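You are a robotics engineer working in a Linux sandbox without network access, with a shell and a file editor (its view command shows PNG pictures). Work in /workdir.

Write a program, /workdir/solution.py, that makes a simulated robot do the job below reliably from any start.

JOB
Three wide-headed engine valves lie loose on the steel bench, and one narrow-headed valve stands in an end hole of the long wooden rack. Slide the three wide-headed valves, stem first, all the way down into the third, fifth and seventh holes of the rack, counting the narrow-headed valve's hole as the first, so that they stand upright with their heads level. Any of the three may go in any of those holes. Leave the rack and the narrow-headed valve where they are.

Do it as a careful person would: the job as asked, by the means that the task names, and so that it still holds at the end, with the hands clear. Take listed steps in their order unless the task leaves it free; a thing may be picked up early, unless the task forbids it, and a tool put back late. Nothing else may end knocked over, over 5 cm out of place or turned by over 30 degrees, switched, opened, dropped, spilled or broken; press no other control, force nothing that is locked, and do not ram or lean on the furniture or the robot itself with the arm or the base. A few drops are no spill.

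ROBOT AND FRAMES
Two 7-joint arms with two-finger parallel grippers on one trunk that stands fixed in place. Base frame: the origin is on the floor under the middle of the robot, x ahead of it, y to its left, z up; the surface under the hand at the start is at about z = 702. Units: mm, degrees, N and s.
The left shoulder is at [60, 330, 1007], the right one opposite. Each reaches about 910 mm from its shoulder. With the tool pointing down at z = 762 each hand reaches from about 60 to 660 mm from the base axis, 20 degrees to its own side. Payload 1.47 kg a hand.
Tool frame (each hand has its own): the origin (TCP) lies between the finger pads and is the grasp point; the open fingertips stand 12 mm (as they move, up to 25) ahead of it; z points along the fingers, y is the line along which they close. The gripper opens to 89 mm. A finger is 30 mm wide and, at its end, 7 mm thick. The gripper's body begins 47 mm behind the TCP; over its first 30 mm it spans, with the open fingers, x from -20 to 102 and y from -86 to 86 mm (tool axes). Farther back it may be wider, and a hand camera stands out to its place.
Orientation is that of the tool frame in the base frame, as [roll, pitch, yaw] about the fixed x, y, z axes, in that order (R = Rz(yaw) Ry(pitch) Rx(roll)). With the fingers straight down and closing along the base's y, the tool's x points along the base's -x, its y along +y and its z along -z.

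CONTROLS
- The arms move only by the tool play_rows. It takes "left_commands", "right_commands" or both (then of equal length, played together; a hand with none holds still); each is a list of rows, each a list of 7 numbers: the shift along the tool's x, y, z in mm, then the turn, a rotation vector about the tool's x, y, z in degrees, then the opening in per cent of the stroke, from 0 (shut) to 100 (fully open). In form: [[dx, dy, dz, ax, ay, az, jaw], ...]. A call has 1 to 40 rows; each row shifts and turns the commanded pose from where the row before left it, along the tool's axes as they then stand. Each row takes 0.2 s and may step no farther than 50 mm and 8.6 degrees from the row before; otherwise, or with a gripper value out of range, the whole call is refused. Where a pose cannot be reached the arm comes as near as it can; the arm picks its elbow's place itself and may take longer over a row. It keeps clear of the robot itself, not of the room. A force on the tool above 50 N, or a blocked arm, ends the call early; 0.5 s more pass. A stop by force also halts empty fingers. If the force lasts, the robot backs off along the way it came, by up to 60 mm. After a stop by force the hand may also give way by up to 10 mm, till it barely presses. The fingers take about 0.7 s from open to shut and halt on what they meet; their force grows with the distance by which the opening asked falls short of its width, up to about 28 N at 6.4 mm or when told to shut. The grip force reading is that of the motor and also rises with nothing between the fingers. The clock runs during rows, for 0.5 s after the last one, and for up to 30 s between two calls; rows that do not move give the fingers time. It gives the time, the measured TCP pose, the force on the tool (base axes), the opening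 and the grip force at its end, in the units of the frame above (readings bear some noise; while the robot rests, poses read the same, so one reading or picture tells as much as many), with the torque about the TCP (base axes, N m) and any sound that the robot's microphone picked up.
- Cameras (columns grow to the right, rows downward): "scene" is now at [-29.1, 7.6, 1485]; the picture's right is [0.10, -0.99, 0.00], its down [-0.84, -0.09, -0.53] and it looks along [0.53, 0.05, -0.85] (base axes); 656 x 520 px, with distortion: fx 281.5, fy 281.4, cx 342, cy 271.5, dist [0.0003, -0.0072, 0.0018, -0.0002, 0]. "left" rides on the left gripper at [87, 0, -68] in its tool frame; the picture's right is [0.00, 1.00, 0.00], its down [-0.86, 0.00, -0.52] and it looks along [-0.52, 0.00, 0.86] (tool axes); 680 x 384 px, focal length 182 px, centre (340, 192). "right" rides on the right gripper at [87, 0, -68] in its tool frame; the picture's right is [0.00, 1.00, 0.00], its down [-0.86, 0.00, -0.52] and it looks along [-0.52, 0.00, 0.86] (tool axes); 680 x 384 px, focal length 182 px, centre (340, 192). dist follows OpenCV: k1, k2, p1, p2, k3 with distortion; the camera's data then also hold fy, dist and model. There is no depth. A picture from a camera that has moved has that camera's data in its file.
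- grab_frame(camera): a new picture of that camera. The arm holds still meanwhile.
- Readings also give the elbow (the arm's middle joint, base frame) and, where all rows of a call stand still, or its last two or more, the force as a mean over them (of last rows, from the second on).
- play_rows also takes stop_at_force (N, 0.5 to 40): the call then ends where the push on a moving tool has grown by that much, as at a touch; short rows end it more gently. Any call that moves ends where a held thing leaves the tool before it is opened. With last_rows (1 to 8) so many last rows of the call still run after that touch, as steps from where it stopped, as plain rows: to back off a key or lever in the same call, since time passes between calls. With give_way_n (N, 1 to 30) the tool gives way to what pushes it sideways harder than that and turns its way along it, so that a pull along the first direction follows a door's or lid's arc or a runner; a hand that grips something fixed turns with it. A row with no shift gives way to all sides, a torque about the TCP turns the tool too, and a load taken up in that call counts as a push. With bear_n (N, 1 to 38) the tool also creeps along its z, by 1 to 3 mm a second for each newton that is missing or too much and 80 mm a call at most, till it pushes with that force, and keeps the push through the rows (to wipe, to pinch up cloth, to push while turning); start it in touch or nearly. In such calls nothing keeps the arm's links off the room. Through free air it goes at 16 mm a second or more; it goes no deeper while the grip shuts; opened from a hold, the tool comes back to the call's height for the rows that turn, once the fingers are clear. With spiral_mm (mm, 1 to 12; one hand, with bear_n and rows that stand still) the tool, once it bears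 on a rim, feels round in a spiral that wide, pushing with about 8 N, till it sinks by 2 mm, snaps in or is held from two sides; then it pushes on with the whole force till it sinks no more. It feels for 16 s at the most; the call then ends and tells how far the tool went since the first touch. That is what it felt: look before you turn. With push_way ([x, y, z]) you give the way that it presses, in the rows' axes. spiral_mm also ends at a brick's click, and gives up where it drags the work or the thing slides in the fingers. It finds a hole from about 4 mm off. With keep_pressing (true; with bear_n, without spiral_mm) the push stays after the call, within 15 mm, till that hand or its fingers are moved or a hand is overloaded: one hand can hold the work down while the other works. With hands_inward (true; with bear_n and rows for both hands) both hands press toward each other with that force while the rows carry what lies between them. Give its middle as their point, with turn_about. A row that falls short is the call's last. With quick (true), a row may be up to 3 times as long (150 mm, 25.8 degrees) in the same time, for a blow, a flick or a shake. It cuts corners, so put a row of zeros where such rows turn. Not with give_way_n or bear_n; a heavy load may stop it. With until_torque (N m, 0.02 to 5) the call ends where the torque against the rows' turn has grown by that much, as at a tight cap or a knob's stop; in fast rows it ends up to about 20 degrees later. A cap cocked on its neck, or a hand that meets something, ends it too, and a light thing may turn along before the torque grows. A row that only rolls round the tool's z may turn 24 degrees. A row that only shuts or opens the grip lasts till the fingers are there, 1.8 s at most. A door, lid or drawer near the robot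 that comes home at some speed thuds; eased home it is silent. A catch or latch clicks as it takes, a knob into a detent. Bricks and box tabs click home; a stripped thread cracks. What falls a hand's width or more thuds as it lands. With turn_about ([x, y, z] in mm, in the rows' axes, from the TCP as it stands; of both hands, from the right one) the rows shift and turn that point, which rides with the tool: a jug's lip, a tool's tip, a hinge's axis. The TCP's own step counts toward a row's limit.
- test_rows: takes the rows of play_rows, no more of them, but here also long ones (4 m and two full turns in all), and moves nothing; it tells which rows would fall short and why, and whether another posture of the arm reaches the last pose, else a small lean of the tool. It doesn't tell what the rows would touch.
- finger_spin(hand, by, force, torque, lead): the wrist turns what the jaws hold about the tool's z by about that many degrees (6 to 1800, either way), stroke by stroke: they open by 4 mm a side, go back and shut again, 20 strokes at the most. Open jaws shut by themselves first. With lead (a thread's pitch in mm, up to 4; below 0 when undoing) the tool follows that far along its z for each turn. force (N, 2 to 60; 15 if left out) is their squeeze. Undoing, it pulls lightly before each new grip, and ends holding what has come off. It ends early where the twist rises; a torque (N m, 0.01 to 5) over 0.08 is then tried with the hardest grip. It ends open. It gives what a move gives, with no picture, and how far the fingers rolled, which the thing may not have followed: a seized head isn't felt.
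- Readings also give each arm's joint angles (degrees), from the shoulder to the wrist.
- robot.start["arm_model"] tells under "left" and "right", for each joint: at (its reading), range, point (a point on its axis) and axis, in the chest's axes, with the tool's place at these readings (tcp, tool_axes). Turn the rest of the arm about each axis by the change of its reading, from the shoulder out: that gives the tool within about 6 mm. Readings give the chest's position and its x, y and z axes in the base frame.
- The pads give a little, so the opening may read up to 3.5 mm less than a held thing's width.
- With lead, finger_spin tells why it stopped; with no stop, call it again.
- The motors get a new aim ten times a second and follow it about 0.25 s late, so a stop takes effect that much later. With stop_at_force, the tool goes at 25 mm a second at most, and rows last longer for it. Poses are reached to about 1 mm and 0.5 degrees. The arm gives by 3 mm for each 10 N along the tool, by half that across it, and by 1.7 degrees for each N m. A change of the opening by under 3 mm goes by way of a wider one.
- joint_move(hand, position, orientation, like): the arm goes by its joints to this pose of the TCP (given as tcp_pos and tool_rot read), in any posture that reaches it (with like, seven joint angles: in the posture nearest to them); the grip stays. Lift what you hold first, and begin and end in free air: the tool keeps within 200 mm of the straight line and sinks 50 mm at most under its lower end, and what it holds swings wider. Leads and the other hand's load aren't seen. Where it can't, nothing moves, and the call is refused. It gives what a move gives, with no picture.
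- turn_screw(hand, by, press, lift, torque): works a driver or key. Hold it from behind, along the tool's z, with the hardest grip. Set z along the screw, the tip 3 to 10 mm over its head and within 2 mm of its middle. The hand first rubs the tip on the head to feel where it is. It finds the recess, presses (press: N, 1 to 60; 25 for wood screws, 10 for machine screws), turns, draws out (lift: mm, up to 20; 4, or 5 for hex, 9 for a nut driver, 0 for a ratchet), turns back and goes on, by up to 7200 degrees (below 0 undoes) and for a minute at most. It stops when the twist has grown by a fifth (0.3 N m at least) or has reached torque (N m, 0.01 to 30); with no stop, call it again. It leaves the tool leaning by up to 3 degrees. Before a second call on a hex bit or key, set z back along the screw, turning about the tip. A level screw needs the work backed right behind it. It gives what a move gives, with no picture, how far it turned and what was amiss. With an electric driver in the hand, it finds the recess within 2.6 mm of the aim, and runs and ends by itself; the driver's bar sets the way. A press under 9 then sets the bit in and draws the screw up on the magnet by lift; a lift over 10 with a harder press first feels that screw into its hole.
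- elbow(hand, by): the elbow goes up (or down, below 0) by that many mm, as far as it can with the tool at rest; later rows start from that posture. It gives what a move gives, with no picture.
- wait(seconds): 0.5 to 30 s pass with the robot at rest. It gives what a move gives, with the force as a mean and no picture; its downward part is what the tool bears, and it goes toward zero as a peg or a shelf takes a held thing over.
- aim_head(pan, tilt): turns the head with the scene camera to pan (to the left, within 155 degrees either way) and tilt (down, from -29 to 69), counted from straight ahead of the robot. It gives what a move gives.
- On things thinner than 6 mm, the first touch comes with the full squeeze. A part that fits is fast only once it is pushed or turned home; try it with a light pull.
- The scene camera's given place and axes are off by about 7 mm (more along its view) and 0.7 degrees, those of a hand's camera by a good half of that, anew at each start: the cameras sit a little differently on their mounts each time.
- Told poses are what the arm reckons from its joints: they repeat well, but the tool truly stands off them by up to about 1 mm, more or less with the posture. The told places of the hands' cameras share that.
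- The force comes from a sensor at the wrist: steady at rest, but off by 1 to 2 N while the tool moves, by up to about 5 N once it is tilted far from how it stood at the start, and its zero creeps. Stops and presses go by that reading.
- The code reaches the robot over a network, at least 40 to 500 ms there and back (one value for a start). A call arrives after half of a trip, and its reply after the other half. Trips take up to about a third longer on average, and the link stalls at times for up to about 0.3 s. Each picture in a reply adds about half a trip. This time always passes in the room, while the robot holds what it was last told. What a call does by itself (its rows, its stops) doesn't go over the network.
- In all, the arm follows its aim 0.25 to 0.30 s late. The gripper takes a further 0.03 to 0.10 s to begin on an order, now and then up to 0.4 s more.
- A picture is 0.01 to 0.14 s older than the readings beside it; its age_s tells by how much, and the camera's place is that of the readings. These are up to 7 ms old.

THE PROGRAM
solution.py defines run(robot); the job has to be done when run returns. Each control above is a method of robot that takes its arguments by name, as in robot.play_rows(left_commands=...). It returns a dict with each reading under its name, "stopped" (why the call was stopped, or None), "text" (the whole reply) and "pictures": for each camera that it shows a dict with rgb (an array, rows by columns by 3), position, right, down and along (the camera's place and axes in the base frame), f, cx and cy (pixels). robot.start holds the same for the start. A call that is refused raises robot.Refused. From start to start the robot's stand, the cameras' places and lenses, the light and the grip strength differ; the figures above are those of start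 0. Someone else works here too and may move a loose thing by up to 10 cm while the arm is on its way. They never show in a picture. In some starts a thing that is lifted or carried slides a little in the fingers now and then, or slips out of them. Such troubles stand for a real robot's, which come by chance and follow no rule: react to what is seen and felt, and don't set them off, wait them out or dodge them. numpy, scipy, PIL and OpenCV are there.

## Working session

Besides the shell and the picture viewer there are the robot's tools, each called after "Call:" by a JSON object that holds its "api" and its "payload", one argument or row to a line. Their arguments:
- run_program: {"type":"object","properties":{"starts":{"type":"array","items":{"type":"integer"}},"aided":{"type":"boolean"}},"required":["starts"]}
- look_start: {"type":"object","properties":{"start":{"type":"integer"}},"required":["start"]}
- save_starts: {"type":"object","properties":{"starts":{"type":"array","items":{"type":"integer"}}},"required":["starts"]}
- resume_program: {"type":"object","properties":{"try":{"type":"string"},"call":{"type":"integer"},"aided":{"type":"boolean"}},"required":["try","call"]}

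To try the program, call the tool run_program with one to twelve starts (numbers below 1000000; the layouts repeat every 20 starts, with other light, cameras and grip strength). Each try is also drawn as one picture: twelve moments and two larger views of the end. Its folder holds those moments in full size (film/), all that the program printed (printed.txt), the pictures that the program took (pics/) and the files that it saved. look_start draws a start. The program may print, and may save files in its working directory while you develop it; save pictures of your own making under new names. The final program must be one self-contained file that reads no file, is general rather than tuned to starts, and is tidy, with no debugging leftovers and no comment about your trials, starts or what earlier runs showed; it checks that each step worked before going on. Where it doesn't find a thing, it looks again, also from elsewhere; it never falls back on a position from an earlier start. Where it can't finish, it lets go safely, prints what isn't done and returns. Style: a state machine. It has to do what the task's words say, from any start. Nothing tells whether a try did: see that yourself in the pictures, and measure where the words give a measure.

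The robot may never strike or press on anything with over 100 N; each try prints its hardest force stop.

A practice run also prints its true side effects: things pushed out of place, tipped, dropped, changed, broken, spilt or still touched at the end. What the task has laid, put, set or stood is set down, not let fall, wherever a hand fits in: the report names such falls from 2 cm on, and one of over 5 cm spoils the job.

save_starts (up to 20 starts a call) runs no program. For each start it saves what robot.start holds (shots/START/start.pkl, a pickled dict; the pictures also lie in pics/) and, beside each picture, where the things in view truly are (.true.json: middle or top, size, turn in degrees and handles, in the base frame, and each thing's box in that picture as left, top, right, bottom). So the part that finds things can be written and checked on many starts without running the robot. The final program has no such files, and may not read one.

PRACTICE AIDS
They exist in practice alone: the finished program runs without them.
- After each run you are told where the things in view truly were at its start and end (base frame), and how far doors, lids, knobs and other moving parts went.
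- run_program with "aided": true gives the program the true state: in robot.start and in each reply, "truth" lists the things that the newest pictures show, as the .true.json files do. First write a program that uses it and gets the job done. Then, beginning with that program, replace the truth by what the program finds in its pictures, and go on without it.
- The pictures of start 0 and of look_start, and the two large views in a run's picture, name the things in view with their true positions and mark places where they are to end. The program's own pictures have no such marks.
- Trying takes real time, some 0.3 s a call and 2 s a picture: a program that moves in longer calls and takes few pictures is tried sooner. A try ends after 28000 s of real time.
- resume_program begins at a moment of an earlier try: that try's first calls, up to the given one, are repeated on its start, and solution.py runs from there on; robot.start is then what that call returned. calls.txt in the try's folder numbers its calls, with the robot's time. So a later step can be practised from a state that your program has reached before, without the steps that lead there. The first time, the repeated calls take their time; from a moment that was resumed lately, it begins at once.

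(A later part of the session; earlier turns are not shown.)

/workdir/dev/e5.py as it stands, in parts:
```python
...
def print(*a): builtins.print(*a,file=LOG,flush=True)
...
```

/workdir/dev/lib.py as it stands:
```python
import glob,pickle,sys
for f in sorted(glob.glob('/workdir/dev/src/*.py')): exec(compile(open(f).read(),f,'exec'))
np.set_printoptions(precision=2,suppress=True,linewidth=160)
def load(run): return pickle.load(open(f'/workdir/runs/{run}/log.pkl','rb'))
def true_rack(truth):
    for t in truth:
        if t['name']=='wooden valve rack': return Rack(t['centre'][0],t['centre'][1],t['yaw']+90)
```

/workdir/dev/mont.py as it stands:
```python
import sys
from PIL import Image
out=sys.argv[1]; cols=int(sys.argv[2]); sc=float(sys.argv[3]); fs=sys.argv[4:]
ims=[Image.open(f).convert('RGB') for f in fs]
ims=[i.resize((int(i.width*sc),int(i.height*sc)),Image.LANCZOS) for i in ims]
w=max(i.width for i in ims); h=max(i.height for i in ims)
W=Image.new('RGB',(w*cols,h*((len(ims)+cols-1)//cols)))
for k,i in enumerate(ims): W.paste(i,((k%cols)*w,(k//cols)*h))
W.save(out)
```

```bash
cd /workdir/dev; cat src/10_head.py src/20_view.py src/30_rack.py
```

```text
"""Stand three loose inlet valves in holes 3, 5 and 7 of a wooden rack.

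A hand grips a lying valve by the stem, just under the head, turns it upright
close over the bench and carries it with the head above level fingers. The
hand's camera then shows head, tip and hole in one picture, by which the tip is
steered into the hole. Units: mm, degrees, N; places are in the base frame.
"""
from dataclasses import dataclass, replace
from itertools import product

import cv2
import numpy as np
from scipy.ndimage import map_coordinates
from scipy.optimize import least_squares
from scipy.spatial.transform import Rotation

# The parts.
BENCH_Z = 702.0
RACK_SIZE = np.array([385.0, 60.0, 50.0])
HOLE_COUNT, HOLE_PITCH, HOLE_DEPTH = 8, 48.0, 42.0
WANTED_HOLES = (3, 5, 7)
VALVE_LENGTH, STEM_RADIUS, HEAD_RADIUS = 131.0, 3.5, 20.0
FACE_RADIUS, NARROW_FACE_RADIUS = 19.0, 16.0
LYING_TILT = 82.7
UP = np.array([0.0, 0.0, 1.0])


# ---------------------------------------------------------------- geometry

def unit(vector):
    vector = np.asarray(vector, float)
    return vector / np.linalg.norm(vector, axis=-1, keepdims=True)


def direction(heading, tilt=90.0):
    """Unit vector that leans from straight down by `tilt` toward `heading`."""
    heading, tilt = np.radians(heading), np.radians(tilt)
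    return np.array([np.sin(tilt) * np.cos(heading), np.sin(tilt) * np.sin(heading),
                     -np.cos(tilt)])


def heading_of(vector):
    return np.degrees(np.arctan2(vector[1], vector[0]))


def wrapped(angle):
    return (angle + 180.0) % 360.0 - 180.0


def turn(rotation_vector):
    return Rotation.from_rotvec(rotation_vector, degrees=True).as_matrix()


def turn_of(matrix):
    return Rotation.from_matrix(matrix).as_rotvec(degrees=True)


def square_to(axis):
    """Two unit vectors square to `axis` and to each other."""
    first = unit(np.cross(axis, UP if abs(axis[2]) < 0.9 else [1.0, 0.0, 0.0]))
    return first, np.cross(axis, first)


def circle(centre, axis, radius, count):
    first, second = square_to(axis)
    angles = np.linspace(0, 2 * np.pi, count, endpoint=False)[:, None]
    return centre + radius * (np.cos(angles) * first + np.sin(angles) * second)


@dataclass
class Pose:
    """A frame: its origin, and its axes as columns."""
    origin: np.ndarray
    axes: np.ndarray

    def to_base(self, points):
        return np.asarray(points) @ self.axes.T + self.origin

    def to_local(self, points):
        return (np.asarray(points) - self.origin) @ self.axes

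    def shifted(self, shift):
        return Pose(self.origin + shift, self.axes)


@dataclass
class Valve:
    """A valve, by the middle of its face and the direction of its stem."""
    face: np.ndarray
    axis: np.ndarray

    @classmethod
    def lying(cls, middle, heading, bench):
        axis = direction(heading, LYING_TILT)
        height = bench + STEM_RADIUS - axis[2] * VALVE_LENGTH / 2
        return cls(np.array([middle[0], middle[1], height]) - axis * VALVE_LENGTH / 2, axis)

    def at(self, distance):
        return self.face + np.multiply.outer(distance, self.axis)

    @property
    def tip(self):
        return self.at(VALVE_LENGTH)

    @property
    def middle(self):
        return self.at(VALVE_LENGTH / 2)

    @property
    def heading(self):
        return heading_of(self.axis)

    @property
    def tilt(self):
        return np.degrees(np.arccos(np.clip(-self.axis[2], -1, 1)))

    def to_base(self, pose):
        return Valve(pose.to_base(self.face), pose.axes @ self.axis)

    def to_local(self, pose):
        return Valve(pose.to_local(self.face), self.axis @ pose.axes)

    def surface(self):
        """Points spread over the valve."""
        return np.vstack([circle(self.at(1.5), self.axis, HEAD_RADIUS, 12),
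                          self.at(np.linspace(10, VALVE_LENGTH, 16))])

    def distance(self, points):
        """Distance of points from the valve, taken as a disc and a rod."""
        offset = points - self.face
        along = offset @ self.axis
        radial = np.linalg.norm(offset - along[..., None] * self.axis, axis=-1)
        gaps = [np.hypot(np.maximum(np.maximum(-along, along - length), 0),
                         np.maximum(radial - radius, 0))
                for length, radius in ((5, HEAD_RADIUS), (12, 11), (VALVE_LENGTH, STEM_RADIUS))]
        return np.min(gaps, axis=0)


@dataclass
class Rack:
    """The rack; `heading` is the direction in which its holes are counted."""
    x: float
    y: float
    heading: float
    bench: float = BENCH_Z

    @property
    def pose(self):
        return Pose(np.array([self.x, self.y, self.bench + RACK_SIZE[2] / 2]),
                    turn(UP * self.heading))

    @property
    def top(self):
        return self.bench + RACK_SIZE[2]

    @property
    def front(self):
        """Level direction from the rack toward the robot's side of it."""
        side = direction(self.heading + 90)
        return side if side[0] < 0 else -side

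    def hole(self, number):
        """The middle of a hole's mouth."""
        along = (number - (HOLE_COUNT + 1) / 2) * HOLE_PITCH
        return self.pose.to_base([along, 0, RACK_SIZE[2] / 2])

    def seated(self, number):
        """A valve that stands all the way down in a hole."""
        return Valve(self.hole(number) + UP * (VALVE_LENGTH - HOLE_DEPTH), -UP)

    def corners(self):
        return self.pose.to_base(np.array(list(product((-0.5, 0.5), repeat=3))) * RACK_SIZE)

    def distance(self, points):
        outside = np.abs(self.pose.to_local(points)) - RACK_SIZE / 2
        return np.linalg.norm(np.maximum(outside, 0), axis=-1) + np.minimum(outside.max(-1), 0)


# ---------------------------------------------------------------- pictures

class View:
    """A picture with its camera. `mount` corrects the camera's told place: a shift
    and a turn in its own axes. `opening` is that of the fingers in a hand's picture."""

    def __init__(self, picture, mount=np.zeros(6), opening=None):
        self.rgb = picture["rgb"].astype(np.float32)
        self.grey = self.rgb.mean(axis=2)
        axes = np.column_stack([picture["right"], picture["down"], picture["along"]])
        self.told = Pose(np.array(picture["position"], float),
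                         Rotation.from_matrix(axes).as_matrix())
        self.focal = np.array([picture["f"], picture.get("fy", picture["f"])], float)
        self.centre = np.array([picture["cx"], picture["cy"]], float)
        self.distortion = np.array(picture.get("dist", np.zeros(5)), float)
        self.set_mount(mount)
        self.clear = self.clear_of_hand(opening)
        self.wood = self.wood_colour()

    def set_mount(self, mount):
        self.pose = Pose(self.told.to_base(mount[:3]), self.told.axes @ turn(mount[3:]))

    def clear_of_hand(self, opening):
        """1 where the picture isn't covered by the hand that carries the camera."""
        clear = np.ones(self.grey.shape, np.uint8)
        if opening is not None:
            gap, tip = opening * 0.85, 203 + opening * 0.2
            finger = np.array([(gap - 12, tip), (gap + 22, tip), (gap * 1.2 + 55, 265),
                               (gap * 1.1 + 175, 320), (gap * 1.1 + 190, 400),
                               (0, 400), (0, 330), (gap * 1.2 - 12, 330)])
            for side in (-1, 1):
                outline = finger * (side, 1) + (self.centre[0], 0)
                cv2.fillPoly(clear, [outline.astype(np.int32)], 0)
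        return clear

    def wood_colour(self):
        """Red over blue, with the picture's grey as zero."""
        red, blue = self.rgb[..., 0], self.rgb[..., 2]
        lit = (self.grey > 60) & (self.grey < 235) & (np.abs(red - blue) < 0.3 * self.grey)
        cast = np.median(red[lit] / blue[lit]) if lit.any() else 1.0
        return red - cast * blue

    def project(self, points):
        local = self.pose.to_local(points)
        flat = local[..., :2] / np.maximum(local[..., 2:], 1.0)
        if self.distortion.any():
            k1, k2, p1, p2, k3 = self.distortion
            x, y = flat[..., 0], flat[..., 1]
            r2 = np.minimum(x * x + y * y, 3.0)
            radial = 1 + r2 * (k1 + r2 * (k2 + r2 * k3))
            flat = np.stack([x * radial + 2 * p1 * x * y + p2 * (r2 + 2 * x * x),
                             y * radial + 2 * p2 * x * y + p1 * (r2 + 2 * y * y)], axis=-1)
        return flat * self.focal + self.centre

    def at_height(self, pixel, height):
        """Where a pixel's line of sight meets a level (for a hand's camera)."""
        ray = self.pose.axes @ np.append((np.asarray(pixel) - self.centre) / self.focal, 1)
        return self.pose.origin + ray * (height - self.pose.origin[2]) / ray[2]

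    def shows(self, pixels):
        return sample(self.clear, pixels, order=0, mode="constant") > 0

    def top_view(self, image, low, high, height, cell):
        """An image as seen from above on a level; its rows run along x. Also gives
        which cells are in sight, and their places."""
        xs, ys = (np.arange(low[i], high[i], cell) for i in (0, 1))
        places = np.stack(np.meshgrid(xs, ys, [height], indexing="ij"), axis=-1)[:, :, 0]
        pixels = self.project(places)
        return sample(image, pixels), self.shows(pixels), places


def sample(image, pixels, order=1, mode="nearest"):
    pixels = np.asarray(pixels, float)
    flat = pixels.reshape(-1, 2)
    values = map_coordinates(image, [flat[:, 1], flat[:, 0]], order=order, mode=mode)
    return values.reshape(pixels.shape[:-1])


def blurred(image, sigma):
    return cv2.GaussianBlur(image, (0, 0), sigma)


def normals_of(tangents):
    return unit(np.stack([tangents[..., 1], -tangents[..., 0]], axis=-1) + 1e-9)


def outward(ring):
    """Outward normals of a closed convex line of pixels."""
    normals = normals_of(np.roll(ring, -1, axis=0) - np.roll(ring, 1, axis=0))
    return normals * np.sign(np.sum(normals * (ring - ring.mean(axis=0))))


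def steepest_rise(image, pixels, normals, reach):
    """Along each normal: the pixel where the image rises most steeply, and how steeply."""
    steps = np.arange(-reach, reach + 0.01, 0.25)
    lines = pixels[:, None] + steps[:, None] * normals[:, None]
    rise = (sample(image, lines + 0.75 * normals[:, None])
            - sample(image, lines - 0.75 * normals[:, None]))
    peak = rise.argmax(axis=1)
    strength = rise.max(axis=1)
    near = np.abs(steps - steps[peak][:, None]) <= 2
    weight = np.maximum(rise - 0.6 * strength[:, None], 0) * near + 1e-9
    offset = (weight * steps).sum(axis=1) / weight.sum(axis=1)
    inside = (peak > 0) & (peak < len(steps) - 1)
    return pixels + offset[:, None] * normals, strength * inside


# ---------------------------------------------------------------- finding the rack

SEARCH_LOW, SEARCH_HIGH = np.array([150.0, -620.0]), np.array([900.0, 620.0])


def spot_rack(view, bench):
    """Rough place of a wood-coloured bar of the rack's size, or None."""
    cell = 5.0
    wooden = (view.wood > 0.4 * view.grey + 5).astype(np.float32)
    top, seen, places = view.top_view(wooden, SEARCH_LOW, SEARCH_HIGH, bench + 35, cell)
    top = np.where(seen, top, 0.3).astype(np.float32)
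    steps = np.arange(-48, 49) * cell
    offsets = np.stack(np.meshgrid(steps, steps, indexing="ij"), axis=-1)
    best, rack = 0.55, None
    for heading in range(0, 180, 3):
        along = np.abs(offsets @ direction(heading)[:2]) - RACK_SIZE[0] / 2
        across = np.abs(offsets @ direction(heading + 90)[:2]) - RACK_SIZE[1] / 2
        gap = np.maximum(along, across)
        inside, around = gap < 0, (gap > 15) & (gap < 45)
        kernel = (inside / inside.sum() - around / around.sum()).astype(np.float32)
        score = cv2.filter2D(top, -1, kernel, borderType=cv2.BORDER_CONSTANT)
        peak = np.unravel_index(score.argmax(), score.shape)
        if score[peak] > best:
            best, rack = score[peak], Rack(*places[peak][:2], heading, bench)
    return rack


def rack_outline(view, rack):
    """Points of the rack's outline in its own frame, and their normals in the picture."""
    half = RACK_SIZE / 2
    eye = rack.pose.to_local(view.pose.origin)
    points, normals = [], []
    for axis, signs in product(range(3), product((-1, 1), repeat=2)):
        others = [i for i in range(3) if i != axis]
        facing = np.array(signs) * eye[others] > half[others]
        if facing[0] == facing[1]:
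            continue
        line = np.zeros((int(RACK_SIZE[axis] / (8 if axis == 0 else 3)), 3))
        line[:, others] = np.array(signs) * half[others]
        line[:, axis] = np.linspace(4 - half[axis], half[axis] - 4, len(line))
        pixels = view.project(rack.pose.to_base(line))
        normal = normals_of(pixels[-1] - pixels[0])
        normal *= np.sign(normal @ (pixels.mean(axis=0) - view.project(rack.pose.origin)))
        points.append(line)
        normals.append(np.tile(normal, (len(line), 1)))
    return np.vstack(points), np.vstack(normals)


def rack_edges(view, rack, reach):
    """Where the wood ends near the rack's outline: own points, pixels and normals."""
    points, normals = rack_outline(view, rack)
    pixels = view.project(rack.pose.to_base(points))
    wood = blurred(view.wood, 0.7)
    found, strength = steepest_rise(-wood, pixels, normals, reach)
    inner, outer = sample(wood, found - 3 * normals), sample(wood, found + 3 * normals)
    inner_grey = sample(view.grey, found - 3 * normals)
    good = (view.shows(found + 3 * normals) & view.shows(found - 3 * normals)
            & (inner > 0.35 * inner_grey + 4) & (outer < 0.35 * inner) & (strength > 0.2 * inner))
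    return points[good], found[good], normals[good]


def fit_rack(views, rack, mount=None, reaches=(14, 7, 3, 3)):
    """Fit the rack to its outline in the views. Given a mount, that of their camera and
    the bench's height are fitted as well. Returns the rack and the mount, or None."""
    values = np.array([rack.x, rack.y, rack.heading])
    expected, spread = values, np.array([30.0, 30.0, 10.0])
    if mount is not None:
        values = np.concatenate([values, [rack.bench], mount])
        expected = np.concatenate([expected, [BENCH_Z], np.zeros(6)])
        spread = np.concatenate([spread, [1.0], [1.5] * 3, [0.12] * 3])

    def model(values):
        if mount is None:
            return Rack(*values, rack.bench)
        for view in views:
            view.set_mount(values[4:])
        return Rack(*values[:4])

    def misses(values, edges):
        pose = model(values).pose
        return np.concatenate([np.sum((view.project(pose.to_base(points)) - found) * normals, 1)
                               for view, (points, found, normals) in zip(views, edges)])

    def costs(values, edges, scale):
        miss = misses(values, edges)
        robust = np.sign(miss) * scale * np.sqrt(np.log1p((miss / scale) ** 2))
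        return np.concatenate([robust, (values - expected) / spread])

    for reach in reaches:
        edges = [rack_edges(view, model(values), reach) for view in views]
        if sum(len(points) for points, _, _ in edges) < 30:
            return None
        values = least_squares(costs, values, args=(edges, reach / 5)).x
    close = np.abs(misses(values, edges)) < 1.2
    points = np.vstack([points for points, _, _ in edges])[close]
    at_ends = np.abs(points[:, 0]) > RACK_SIZE[0] / 2 - 1
    if close.sum() < 35 * len(views) or at_ends.sum() < 8 or close.mean() < 0.7:
        return None
    return model(values), values[4:]


def rack_shadow(view, rack, margin):
    """1 where the rack, widened by `margin` pixels, covers the picture."""
    covered = np.zeros(view.grey.shape, np.uint8)
    corners = np.clip(view.project(rack.corners()), -3000, 3000).astype(np.int32)
    cv2.fillConvexPoly(covered, cv2.convexHull(corners), 1)
    return cv2.dilate(covered, np.ones((2 * margin + 1,) * 2, np.uint8))
```

```bash
cd /workdir/dev; cat base.py e5.py kin.py t_rack.py
```

```text
import pickle
import numpy as np
import cv2
from scipy.spatial.transform import Rotation as Rot

def unit(v):
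    v=np.asarray(v,float); return v/np.linalg.norm(v)
def tool_axes(heading, lean, flip=False):
    """tool z leans by `lean` toward `heading`; camera on the under side unless flip"""
    h=np.array([np.cos(np.radians(heading)),np.sin(np.radians(heading)),0]); l=np.radians(lean)
    z=h*np.sin(l)+np.array([0,0,-np.cos(l)])
    x=-h*np.cos(l)+np.array([0,0,-np.sin(l)])
    if flip: x=-x
    return np.column_stack([x,np.cross(z,x),z])
class Dev:
    def __init__(s,robot):
        s.r=robot; s.last=robot.start; s.jaw={'left':100,'right':100}; s.n=0; s.log=[]
    def pose(s,h):
        return np.array(s.last[h+'_tcp_pos'],float),Rot.from_euler('xyz',s.last[h+'_tool_rot'],degrees=True).as_matrix()
    def rows(s,h,p1,R1,step=40,turn=8):
        p0,R0=s.pose(h); p1=np.asarray(p1,float)
        rv=Rot.from_matrix(R0.T@R1).as_rotvec()
        n=int(max(1,np.ceil(np.linalg.norm(p1-p0)/step),np.ceil(np.degrees(np.linalg.norm(rv))/turn)))
        out=[]
        for i in range(n):
            R=R0@Rot.from_rotvec(rv*i/n).as_matrix()
            out.append([*map(float,R.T@(p1-p0)/n),*map(float,np.degrees(rv)/n),s.jaw[h]])
        return out
    def play(s,h,rows,**k):
        s.last=s.r.play_rows(**{h+'_commands':rows},**k)
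        return s.last
    def move(s,h,p,R,step=40,turn=8,**k):
        rows=s.rows(h,p,R,step,turn)
        for i in range(0,len(rows),40): s.play(h,rows[i:i+40],**k)
        s.report(h,p,R)
    def report(s,h,p=None,R=None):
        q,Q=s.pose(h)
        e='' if p is None else f'err {np.round(q-p,1)} {np.degrees(Rot.from_matrix(Q.T@R).magnitude()):.2f}'
        print(f"t={s.last['clock']} {h} {q} {e} J={s.last[h+'_joint angles']} F={s.last[h+'_ft_force']} open={s.last[h+'_opening']} stop={s.last['stopped']} pics={list(s.last.get('pictures',{}))}")
    def jmove(s,h,p,R,like=None):
        k={} if like is None else {'like':list(map(float,like))}
        s.last=s.r.joint_move(hand=h,position=list(map(float,p)),orientation=list(map(float,Rot.from_matrix(R).as_euler('xyz',degrees=True))),**k)
        s.report(h,p,R)
    def grip(s,h,j):
        s.jaw[h]=j; s.play(h,[[0,0,0,0,0,0,j]]); s.report(h)
    def snap(s,cam,tag=''):
        r=s.r.grab_frame(camera=cam)
        pic=r['pictures'][cam]
        s.log.append(dict(tag=tag,cam=cam,pic=pic,state={k:v for k,v in s.last.items() if k not in('pictures','arm_model')},reply={k:v for k,v in r.items() if k!='pictures'}))
        cv2.imwrite(f'my_{s.n:02d}_{cam}_{tag}.png',pic['rgb'][...,::-1]); s.n+=1
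        return pic
    def save(s):
        pickle.dump(s.log,open('log.pkl','wb'))
import builtins
LOG=open('log.txt','w')
def print(*a): builtins.print(*a,file=LOG,flush=True)
def valves(r): return [t for t in r['truth'] if t['name']=='inlet valve']
ALPHA=86; DH=36
def stem_dir(psi,tilt):
    p,t=np.radians(psi),np.radians(tilt)
    return np.array([np.sin(t)*np.cos(p),np.sin(t)*np.sin(p),-np.cos(t)])
def hold_axes(psi,tilt):
    z=stem_dir(psi,tilt-ALPHA); x=-stem_dir(psi,tilt-ALPHA+90)
    return np.column_stack([x,np.cross(z,x),z])
def path_rows(d,h,poses):
    p0,R0=d.pose(h); out=[]
    for p,R in poses:
        out.append([*map(float,R0.T@(p-p0)),*map(float,Rot.from_matrix(R0.T@R).as_rotvec(degrees=True)),d.jaw[h]]); p0,R0=p,R
    return out
def run(robot):
    np.set_printoptions(precision=1,suppress=True)
    d=Dev(robot); d.report=lambda *a,**k:None
    st={}
    def inhand(h,tag):
        p,R=d.pose(h); vs=valves(d.last)
        if not vs: print(tag,'not seen'); return False
        v=min(vs,key=lambda t:np.linalg.norm(t['centre']-p))
        c=R.T@(v['centre']-p)
        if tag=='grip': st['c']=c; st['t']=d.last['clock']
        tilt=np.degrees(np.arccos(np.clip(-(R@st['s'])[2],-1,1)))
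        print(f"  {tag} t={d.last['clock']-st['t']:.1f} dxyz",c-st['c'],'c',v['centre'],'tilt',v['tilt'],round(tilt),'open',d.last[h+'_opening'],d.last[h+'_finger_force'],'J',d.last[h+'_joint angles'],d.last['stopped'])
        return d.last[h+'_opening']>4 and np.linalg.norm(c-st['c'])<45
    try:
        th=robot.start['truth']
        cs=sorted([t['centre'] for t in th if t['name']=='inlet valve'],key=lambda c:-c[1])
        holes=[np.array([t['top'] for t in th if t['name']==f'rack hole {i}'][0]) for i in (3,5,7)]
        Rg=hold_axes(0,83); s=stem_dir(0,83); st['s']=Rg.T@s; h='left'
        d.move('right',[400,-420,1000],tool_axes(0,0))
        for c,hole in zip(cs,holes):
            c=np.array(c); d.jaw[h]=40
            d.jmove(h,[c[0]+60,c[1],930],Rg,like=[50,10,10,120,0,60,-140]); d.snap(h,'high')
            d.move(h,[c[0]+10,c[1],800],Rg); d.snap(h,'pre')
            vs=[t for t in valves(d.log[-1]['reply']) if t['tilt']>45]
            c=np.array(min(vs,key=lambda t:np.linalg.norm(t['centre']-c))['centre'])
            print('valve',c)
            g=c+s*(DH-65.5); p=g.copy(); p[2]=702+1.5+25.8
            gt=Rg.T@(g-p)
            d.move(h,p+[0,0,15],Rg)
            d.move(h,p,Rg,step=5,stop_at_force=4); d.snap(h,'at')
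            d.grip(h,0); d.snap(h,'grip'); inhand(h,'grip')
            d.move(h,p+[0,0,15],Rg)
            ok=inhand(h,'lift')
            end=165; spot=np.array([hole[0]-110,hole[1]])
            poses=[]
            for u in np.linspace(0,1,29)[1:]:
                psi=end*min(1,u/0.85); tilt=83*(1-np.clip((u-0.35)/0.65,0,1))
                R=hold_axes(psi,tilt); w=np.clip((u-.2)/.8,0,1)
                gp=np.r_[g[:2]+(spot-g[:2])*w,721+95*np.cos(np.radians(tilt))]
                poses.append((gp-R@gt,R))
            if ok:
                rows=path_rows(d,h,poses); print(robot.test_rows(left_commands=rows)['text'])
                d.play(h,rows); ok=inhand(h,'turn'); d.snap(h,'turned')
            Ri=hold_axes(end,0); tip=gt+95*st['s']
            for tag,t in [('up',np.r_[spot,772]),('above',hole+[0,0,62]),('near',hole+[0,0,48]),('in',hole+[0,0,-3])]:
                if not ok: break
                if tag=='in': d.move(h,t-Ri@tip,Ri,step=4,stop_at_force=4)
                else: d.move(h,t-Ri@tip,Ri,step=25)
                ok=inhand(h,tag); d.snap(h,tag)
            d.grip(h,35)
            q,R=d.pose(h)
            if ok:
                inhand(h,'open'); d.snap(h,'open')
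                q=q-R[:,2]*55; d.move(h,q,R); d.snap(h,'out'); print('out',[(t['centre'],t['tilt']) for t in valves(d.last)])
            else: print('LOST')
            d.move(h,[q[0],q[1],930],R)
        d.jmove(h,[c[0]+100,0,930],Rg,like=[50,10,10,120,0,60,-140]); d.snap(h,'end'); print('end',[(t['centre'],t['tilt']) for t in valves(d.last)])
    finally:
        d.save()
class Kin:
    def __init__(s,model,chest_pos,chest_axes):
        C=np.array(chest_axes,float).T; c=np.array(chest_pos,float)
        s.at=np.array(model['at'],float); s.lim=np.array(model['range'],float)
        s.pt=np.array(model['point'],float)@C.T+c
        s.ax=np.array([unit(C@a) for a in model['axis']])
        s.tcp=C@np.array(model['tcp'],float)+c
        s.R=Rot.from_matrix(C@np.array(model['tool_axes'],float).T).as_matrix()
    def fk(s,q):
        R=np.eye(3); t=np.zeros(3); P=[];A=[]
        turns=Rot.from_rotvec(s.ax*np.radians(np.asarray(q)-s.at)[:,None]).as_matrix()
        for i in range(7):
            P.append(R@s.pt[i]+t); A.append(R@s.ax[i])
            t=t+R@(s.pt[i]-turns[i]@s.pt[i]); R=R@turns[i]
        return R@s.tcp+t,R@s.R,np.array(P),np.array(A)
    def ik(s,p,R,q,iters=60):
        q=np.array(q,float); mid=s.lim.mean(1); half=(s.lim[:,1]-s.lim[:,0])/2
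        for it in range(iters):
            t,Q,P,A=s.fk(q)
            e=np.r_[(p-t)/300,Rot.from_matrix(R@Q.T).as_rotvec()]
            J=np.vstack([np.cross(A,t-P).T/300,A.T])
            Ji=J.T@np.linalg.inv(J@J.T+1e-4*np.eye(6))
            u=(q-mid)/half
            null=(np.eye(7)-Ji@J)@(-0.5*u**5)*(it<iters-8)
            dq=np.degrees(Ji@e+null); dq*=min(1,25/max(1e-9,abs(dq).max()))
            q=np.clip(q+dq,s.lim[:,0],s.lim[:,1])
        return q,np.linalg.norm(e)
    def margin(s,q): return min((q-s.lim[:,0]).min(),(s.lim[:,1]-q).min())
exec(open('/workdir/dev/lib.py').read())
import time
for s in range(20):
    st=pickle.load(open(f'../shots/{s}/start.pkl','rb'))
    import json
    ex=[t for t in json.load(open(f'../shots/{s}/pics/000_scene.true.json'))['things'] if t['name']=='exhaust valve'][0]['centre']
    o=[]
    for c in('scene','left','right'):
        v=View(st['pictures'][c],opening=None if c=='scene' else 89); t=time.time()
        r=spot_rack(v,702); f=r and fit_rack([v],r)
        o.append(None if not f else (np.array([f[0].x-ex[0],f[0].y-ex[1]+168,f[0].heading-90]).round(1).tolist()))
    print(s,o,round(time.time()-t,2))
for run in ['005_start1','005_start3','005_start5','005_start6','007_start0']:
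    L=load(run); tr=[true_rack(e['reply']['truth']) for e in L]; tr=[t for t in tr if t][0]
    for h in('left','right'):
        V=[View(e['pic'],opening=e['state'][h+'_opening']) for e in L if e['cam']==h and e['tag'] in('high','pre','rolled','obs','turned','up')]
        if not V: continue
        f=fit_rack(V,tr,np.zeros(6))
        print(run,h,len(V),f and (np.array([f[0].x-tr.x,f[0].y-tr.y,f[0].heading-tr.heading,f[0].bench]),f[1]))
```

```bash
cd /workdir; ls runs/007_start0 runs/007_start4 runs/005_start1; cat runs/007_start0/log.txt | cut -c1-220 | head -60; python3 - <<'E'
import pickle
s=pickle.load(open('shots/0/start.pkl','rb'))
print(s['arm_model']['left'])
print({k:v for k,v in s.items() if k not in('pictures','arm_model','text')})
E
```

```text
runs/005_start1:
calls.txt
film
film.png
log.pkl
log.txt
my_00_right_high.png
my_01_right_pre.png
my_02_right_at.png
my_03_right_grip.png
my_04_right_rolled.png
my_05_right_above.png
my_06_left_obs.png
my_07_right_near.png
my_08_left_near.png
my_09_right_in.png
my_10_left_in.png
my_11_right_out.png
my_12_left_out.png
my_13_right_high.png
my_14_right_pre.png
my_15_right_at.png
my_16_right_grip.png
my_17_right_rolled.png
my_18_right_above.png
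my_19_left_obs.png
my_20_right_near.png
my_21_left_near.png
my_22_right_in.png
my_23_left_in.png
my_24_right_out.png
my_25_left_out.png
my_26_left_high.png
my_27_left_pre.png
my_28_left_at.png
my_29_left_grip.png
my_30_left_rolled.png
my_31_left_above.png
my_32_right_obs.png
my_33_left_near.png
my_34_right_near.png
my_35_left_in.png
my_36_right_in.png
my_37_left_out.png
my_38_right_out.png
my_39_left_end.png
my_40_scene_end.png
pics
printed.txt
solution.py

runs/007_start0:
calls.txt
film
film.png
log.pkl
log.txt
my_00_left_high.png
my_01_left_pre.png
my_02_left_at.png
my_03_left_grip.png
my_04_left_turned.png
my_05_left_up.png
my_06_left_above.png
my_07_left_near.png
my_08_left_in.png
my_09_left_open.png
my_10_left_out.png
my_11_left_high.png
my_12_left_pre.png
my_13_left_at.png
my_14_left_grip.png
my_15_left_turned.png
my_16_left_high.png
my_17_left_pre.png
my_18_left_at.png
my_19_left_grip.png
my_20_left_turned.png
my_21_left_up.png
my_22_left_above.png
my_23_left_near.png
my_24_left_in.png
my_25_left_open.png
my_26_left_out.png
my_27_left_end.png
pics
printed.txt
solution.py

runs/007_start4:
calls.txt
film
film.png
log.pkl
log.txt
my_00_left_high.png
my_01_left_pre.png
my_02_left_at.png
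my_03_left_grip.png
my_04_left_turned.png
my_05_left_up.png
my_06_left_above.png
my_07_left_near.png
my_08_left_in.png
my_09_left_open.png
my_10_left_out.png
my_11_left_high.png
my_12_left_pre.png
my_13_left_at.png
my_14_left_grip.png
my_15_left_turned.png
my_16_left_up.png
my_17_left_above.png
my_18_left_near.png
my_19_left_in.png
my_20_left_open.png
my_21_left_out.png
my_22_left_high.png
my_23_left_pre.png
my_24_left_at.png
my_25_left_grip.png
my_26_left_turned.png
my_27_left_up.png
my_28_left_above.png
my_29_left_near.png
my_30_left_in.png
my_31_left_open.png
my_32_left_out.png
my_33_left_end.png
pics
printed.txt
solution.py
valve [354.  67. 714.]
  grip t=0.0 dxyz [0. 0. 0.] c [354.0, 67.0, 714.0] tilt 83 83 open 7.6 28.4 J [40.3, 14.4, 3.8, 147.1, 2.5, 20.6, -138.3] None
  lift t=1.1 dxyz [-0.5  0.4 -0.1] c [354.0, 67.0, 730.0] tilt 83 83 open 7.6 27.6 J [39.6, 11.3, 4.4, 147.1, 3.3, 24.0, -139.0] None
every row is in reach
  turn t=9.4 dxyz [-0.5  0.   0.5] c [370.0, 20.0, 787.0] tilt 1 0 open 7.2 28.1 J [-10.2, 67.7, 57.5, 160.8, -172.2, 125.0, 133.7] None
  up t=11.0 dxyz [0.2 0.7 0.8] c [370.0, 20.0, 837.0] tilt 0 0 open 7.2 28.6 J [-15.5, 56.3, 71.8, 164.6, -156.5, 118.4, 136.7] None
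  above t=12.9 dxyz [0.2 0.3 0.6] c [481.0, 20.0, 838.0] tilt 0 0 open 7.2 27.9 J [-23.8, 46.9, 66.7, 152.6, -163.1, 95.3, 138.6] None
  near t=14.0 dxyz [0.1 0.6 0.3] c [479.0, 20.0, 824.0] tilt 0 0 open 7.2 27.5 J [-20.9, 48.6, 63.0, 152.2, -165.1, 97.5, 139.8] None
  in t=17.7 dxyz [0.7 0.4 0.6] c [480.0, 20.0, 776.0] tilt 0 0 open 7.2 27.8 J [-10.8, 52.7, 51.4, 148.5, -168.3, 101.6, 143.8] stopped in row 13 (left hand): the force on the tool changed by as much as was asked; the co
  open t=19.2 dxyz [0.7 0.3 0.7] c [480.0, 20.0, 776.0] tilt 0 0 open 31.2 0.0 J [-10.8, 52.6, 51.4, 148.5, -168.3, 101.6, 143.8] None
out [([480.0, 20.0, 775.0], 0), ([354.0, -53.0, 714.0], 83), ([354.0, -173.0, 714.0], 83)]
valve [354. -53. 714.]
  grip t=0.0 dxyz [0. 0. 0.] c [354.0, -53.0, 714.0] tilt 83 83 open 7.6 27.3 J [44.9, 25.8, 9.3, 127.8, -2.9, 28.5, -124.2] None
  lift t=1.2 dxyz [-0.1 -0.2  0.4] c [354.0, -53.0, 729.0] tilt 84 83 open 7.6 27.7 J [45.2, 23.6, 9.3, 127.7, -3.4, 31.0, -123.3] None
every row is in reach
  turn t=6.1 dxyz [ -8.9 -10.6  29.9] c [351.0, -33.0, 714.0] tilt 83 68 open 0.0 21.0 J [-17.6, 42.6, 62.3, 133.6, -64.4, 24.8, 4.3] stopped in row 15 (left hand): the held thing left the tool; the commanded pose is now
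LOST
valve [ 354. -173.  714.]
  grip t=0.0 dxyz [0. 0. 0.] c [354.0, -173.0, 714.0] tilt 83 83 open 7.6 27.9 J [54.0, 39.8, 8.3, 102.5, -4.1, 39.7, -116.3] None
  lift t=1.2 dxyz [0.1 0.4 0. ] c [354.0, -173.0, 729.0] tilt 84 83 open 7.6 28.4 J [53.9, 37.7, 8.5, 103.3, -4.2, 40.3, -116.0] None
every row is in reach
  turn t=8.6 dxyz [0.3 0.2 1.2] c [371.0, -173.0, 787.0] tilt 1 0 open 7.6 28.1 J [42.9, 47.8, 38.9, 122.8, -129.3, 98.3, 150.6] None
  up t=10.1 dxyz [0.4 0.5 0.7] c [370.0, -171.0, 837.0] tilt 0 0 open 7.6 28.3 J [40.4, 40.0, 42.5, 125.3, -124.9, 95.8, 147.2] None
  above t=12.0 dxyz [ 0.7 -0.   0.9] c [482.0, -173.0, 838.0] tilt 0 0 open 7.6 27.6 J [33.4, 41.5, 35.4, 117.6, -135.9, 83.4, 145.8] None
  near t=13.0 dxyz [0.6 0.1 0.3] c [480.0, -172.0, 824.0] tilt 0 0 open 7.6 28.2 J [34.2, 43.3, 34.7, 117.2, -136.5, 84.4, 146.2] None
  in t=16.9 dxyz [0.8 0.8 1. ] c [481.0, -173.0, 776.0] tilt 0 0 open 7.6 28.1 J [36.5, 50.6, 32.0, 114.1, -139.2, 87.1, 148.9] stopped in row 13 (left hand): the force on the tool changed by as much as was asked; the co
  open t=18.2 dxyz [-0.3  0.  -0. ] c [480.0, -172.0, 775.0] tilt 0 0 open 31.2 0.0 J [36.5, 50.5, 32.0, 114.1, -139.3, 87.1, 148.9] None
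out [([480.0, 20.0, 775.0], 0), ([338.0, -47.0, 714.0], 83), ([480.0, -172.0, 775.0], 0)]
end [([480.0, 20.0, 775.0], 0), ([338.0, -47.0, 714.0], 83), ([480.0, -172.0, 775.0], 0)]
{'at': [126.25, -37.05, -94.17, 105.85, -38.5, 74.91, -137.31], 'range': [[-175.0, 175.0], [-116.0, 118.0], [-175.0, 175.0], [-3.0, 181.0], [-175.0, 175.0], [-95.0, 178.0], [-175.0, 175.0]], 'point': [[60.0, 330.0, 0.0], [60.0, 330.0, 0.0], [164.4, 472.4, 233.9], [208.4, 443.9, 231.6], [495.7, 244.3, 201.0], [495.7, 244.3, 201.0], [551.6, 192.7, 104.0]], 'axis': [[0.0, 0.0, -1.0], [0.8065, -0.5913, 0.0], [-0.3562, -0.4859, -0.7981], [0.412, 0.685, -0.6009], [-0.7095, 0.6549, 0.2601], [0.6783, 0.7347, 0.0003], [-0.0004, -0.0001, 1.0]], 'slides': [False, False, False, False, False, False, False], 'tcp': [551.7, 192.8, -45.8], 'tool_axes': [[-1.0, 0.0005, -0.0004], [0.0005, 1.0, 0.0001], [0.0004, 0.0001, -1.0]]}
{'stopped': None, 'clock': 0.0, 'left_tcp_pos': [551.7, 192.3, 961.2], 'left_tool_rot': [-180.0, 0.0, 179.9], 'left_ft_force': [0.0, 0.0, 0.0], 'left_moment': [0.0, 0.0, 0.0], 'left_opening': 88.8, 'left_finger_force': 0.2, 'left_joint angles': [126.2, -37.0, -94.2, 105.8, -38.5, 74.9, -137.3], 'left_elbow': [208.9, 443.9, 1239.0], 'right_tcp_pos': [531.9, -317.0, 1014.9], 'right_tool_rot': [-180.0, 0.1, 179.9], 'right_ft_force': [0.0, 0.0, 0.0], 'right_moment': [0.0, 0.0, 0.0], 'right_opening': 88.8, 'right_finger_force': 0.1, 'right_joint angles': [-83.6, 26.2, 98.3, 108.9, -26.7, 76.6, -157.7], 'right_elbow': [125.1, -445.9, 1272.9], 'chest position': [-0.1, -0.1, 1007.0], 'chest axes': [[1.0, -0.0004, 0.0], [0.0004, 1.0, 0.0], [0.0, 0.0, 1.0]], 'head pan, tilt': [6.0, 57.9]}
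```

View /workdir/start0/pics/000_scene.png

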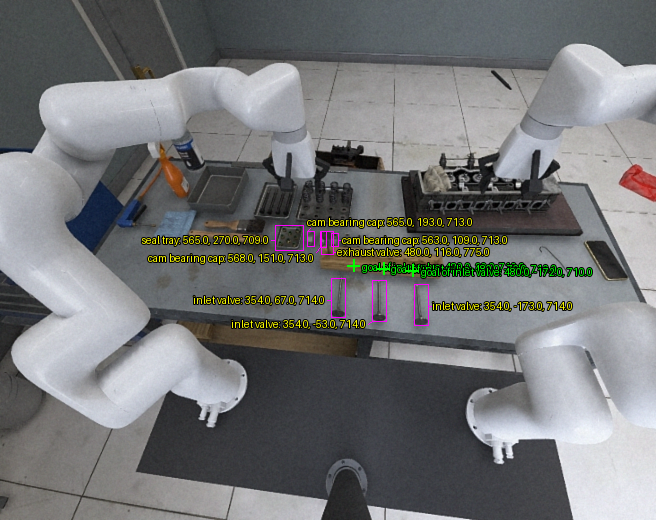

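```bash
cd /workdir; R=runs/007_start4; python3 dev/mont.py /tmp/m.png 2 1 $R/my_00* $R/my_01* $R/my_02* $R/my_03* $R/my_04* $R/my_05* 
```

```text
(no output)
```

View /tmp/m.png

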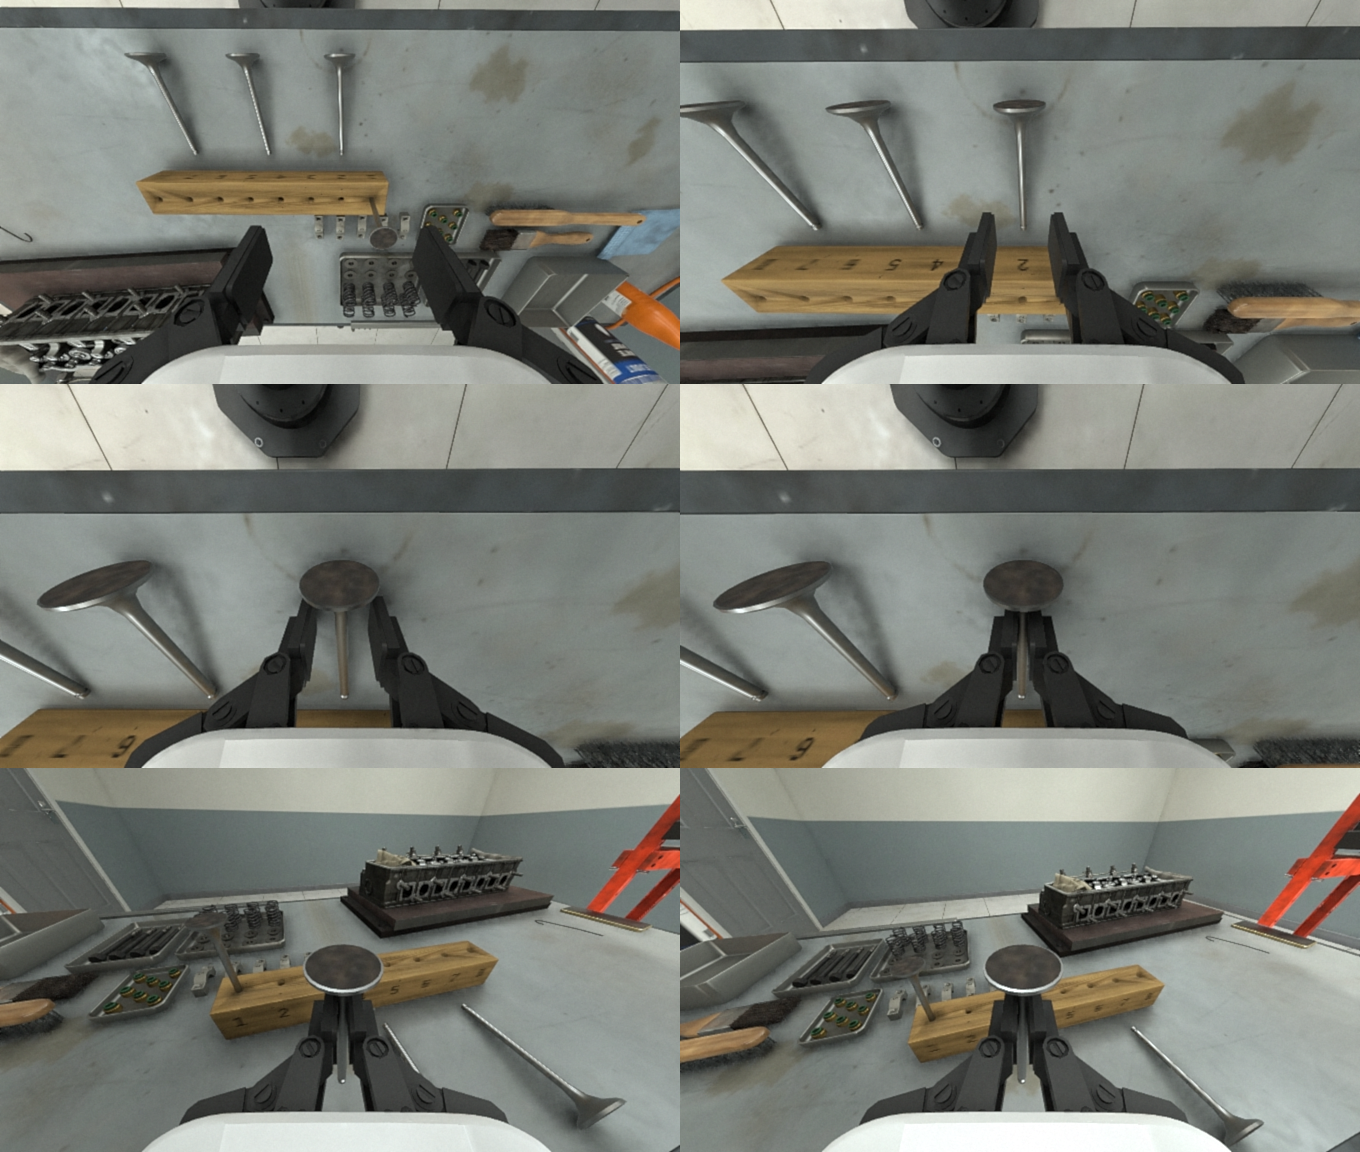

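```bash
cd /workdir; R=runs/007_start4; python3 dev/mont.py /tmp/m.png 2 1 $R/my_06* $R/my_07* $R/my_08* $R/my_10* $R/my_32* $R/my_33* 
```

```text
(no output)
```

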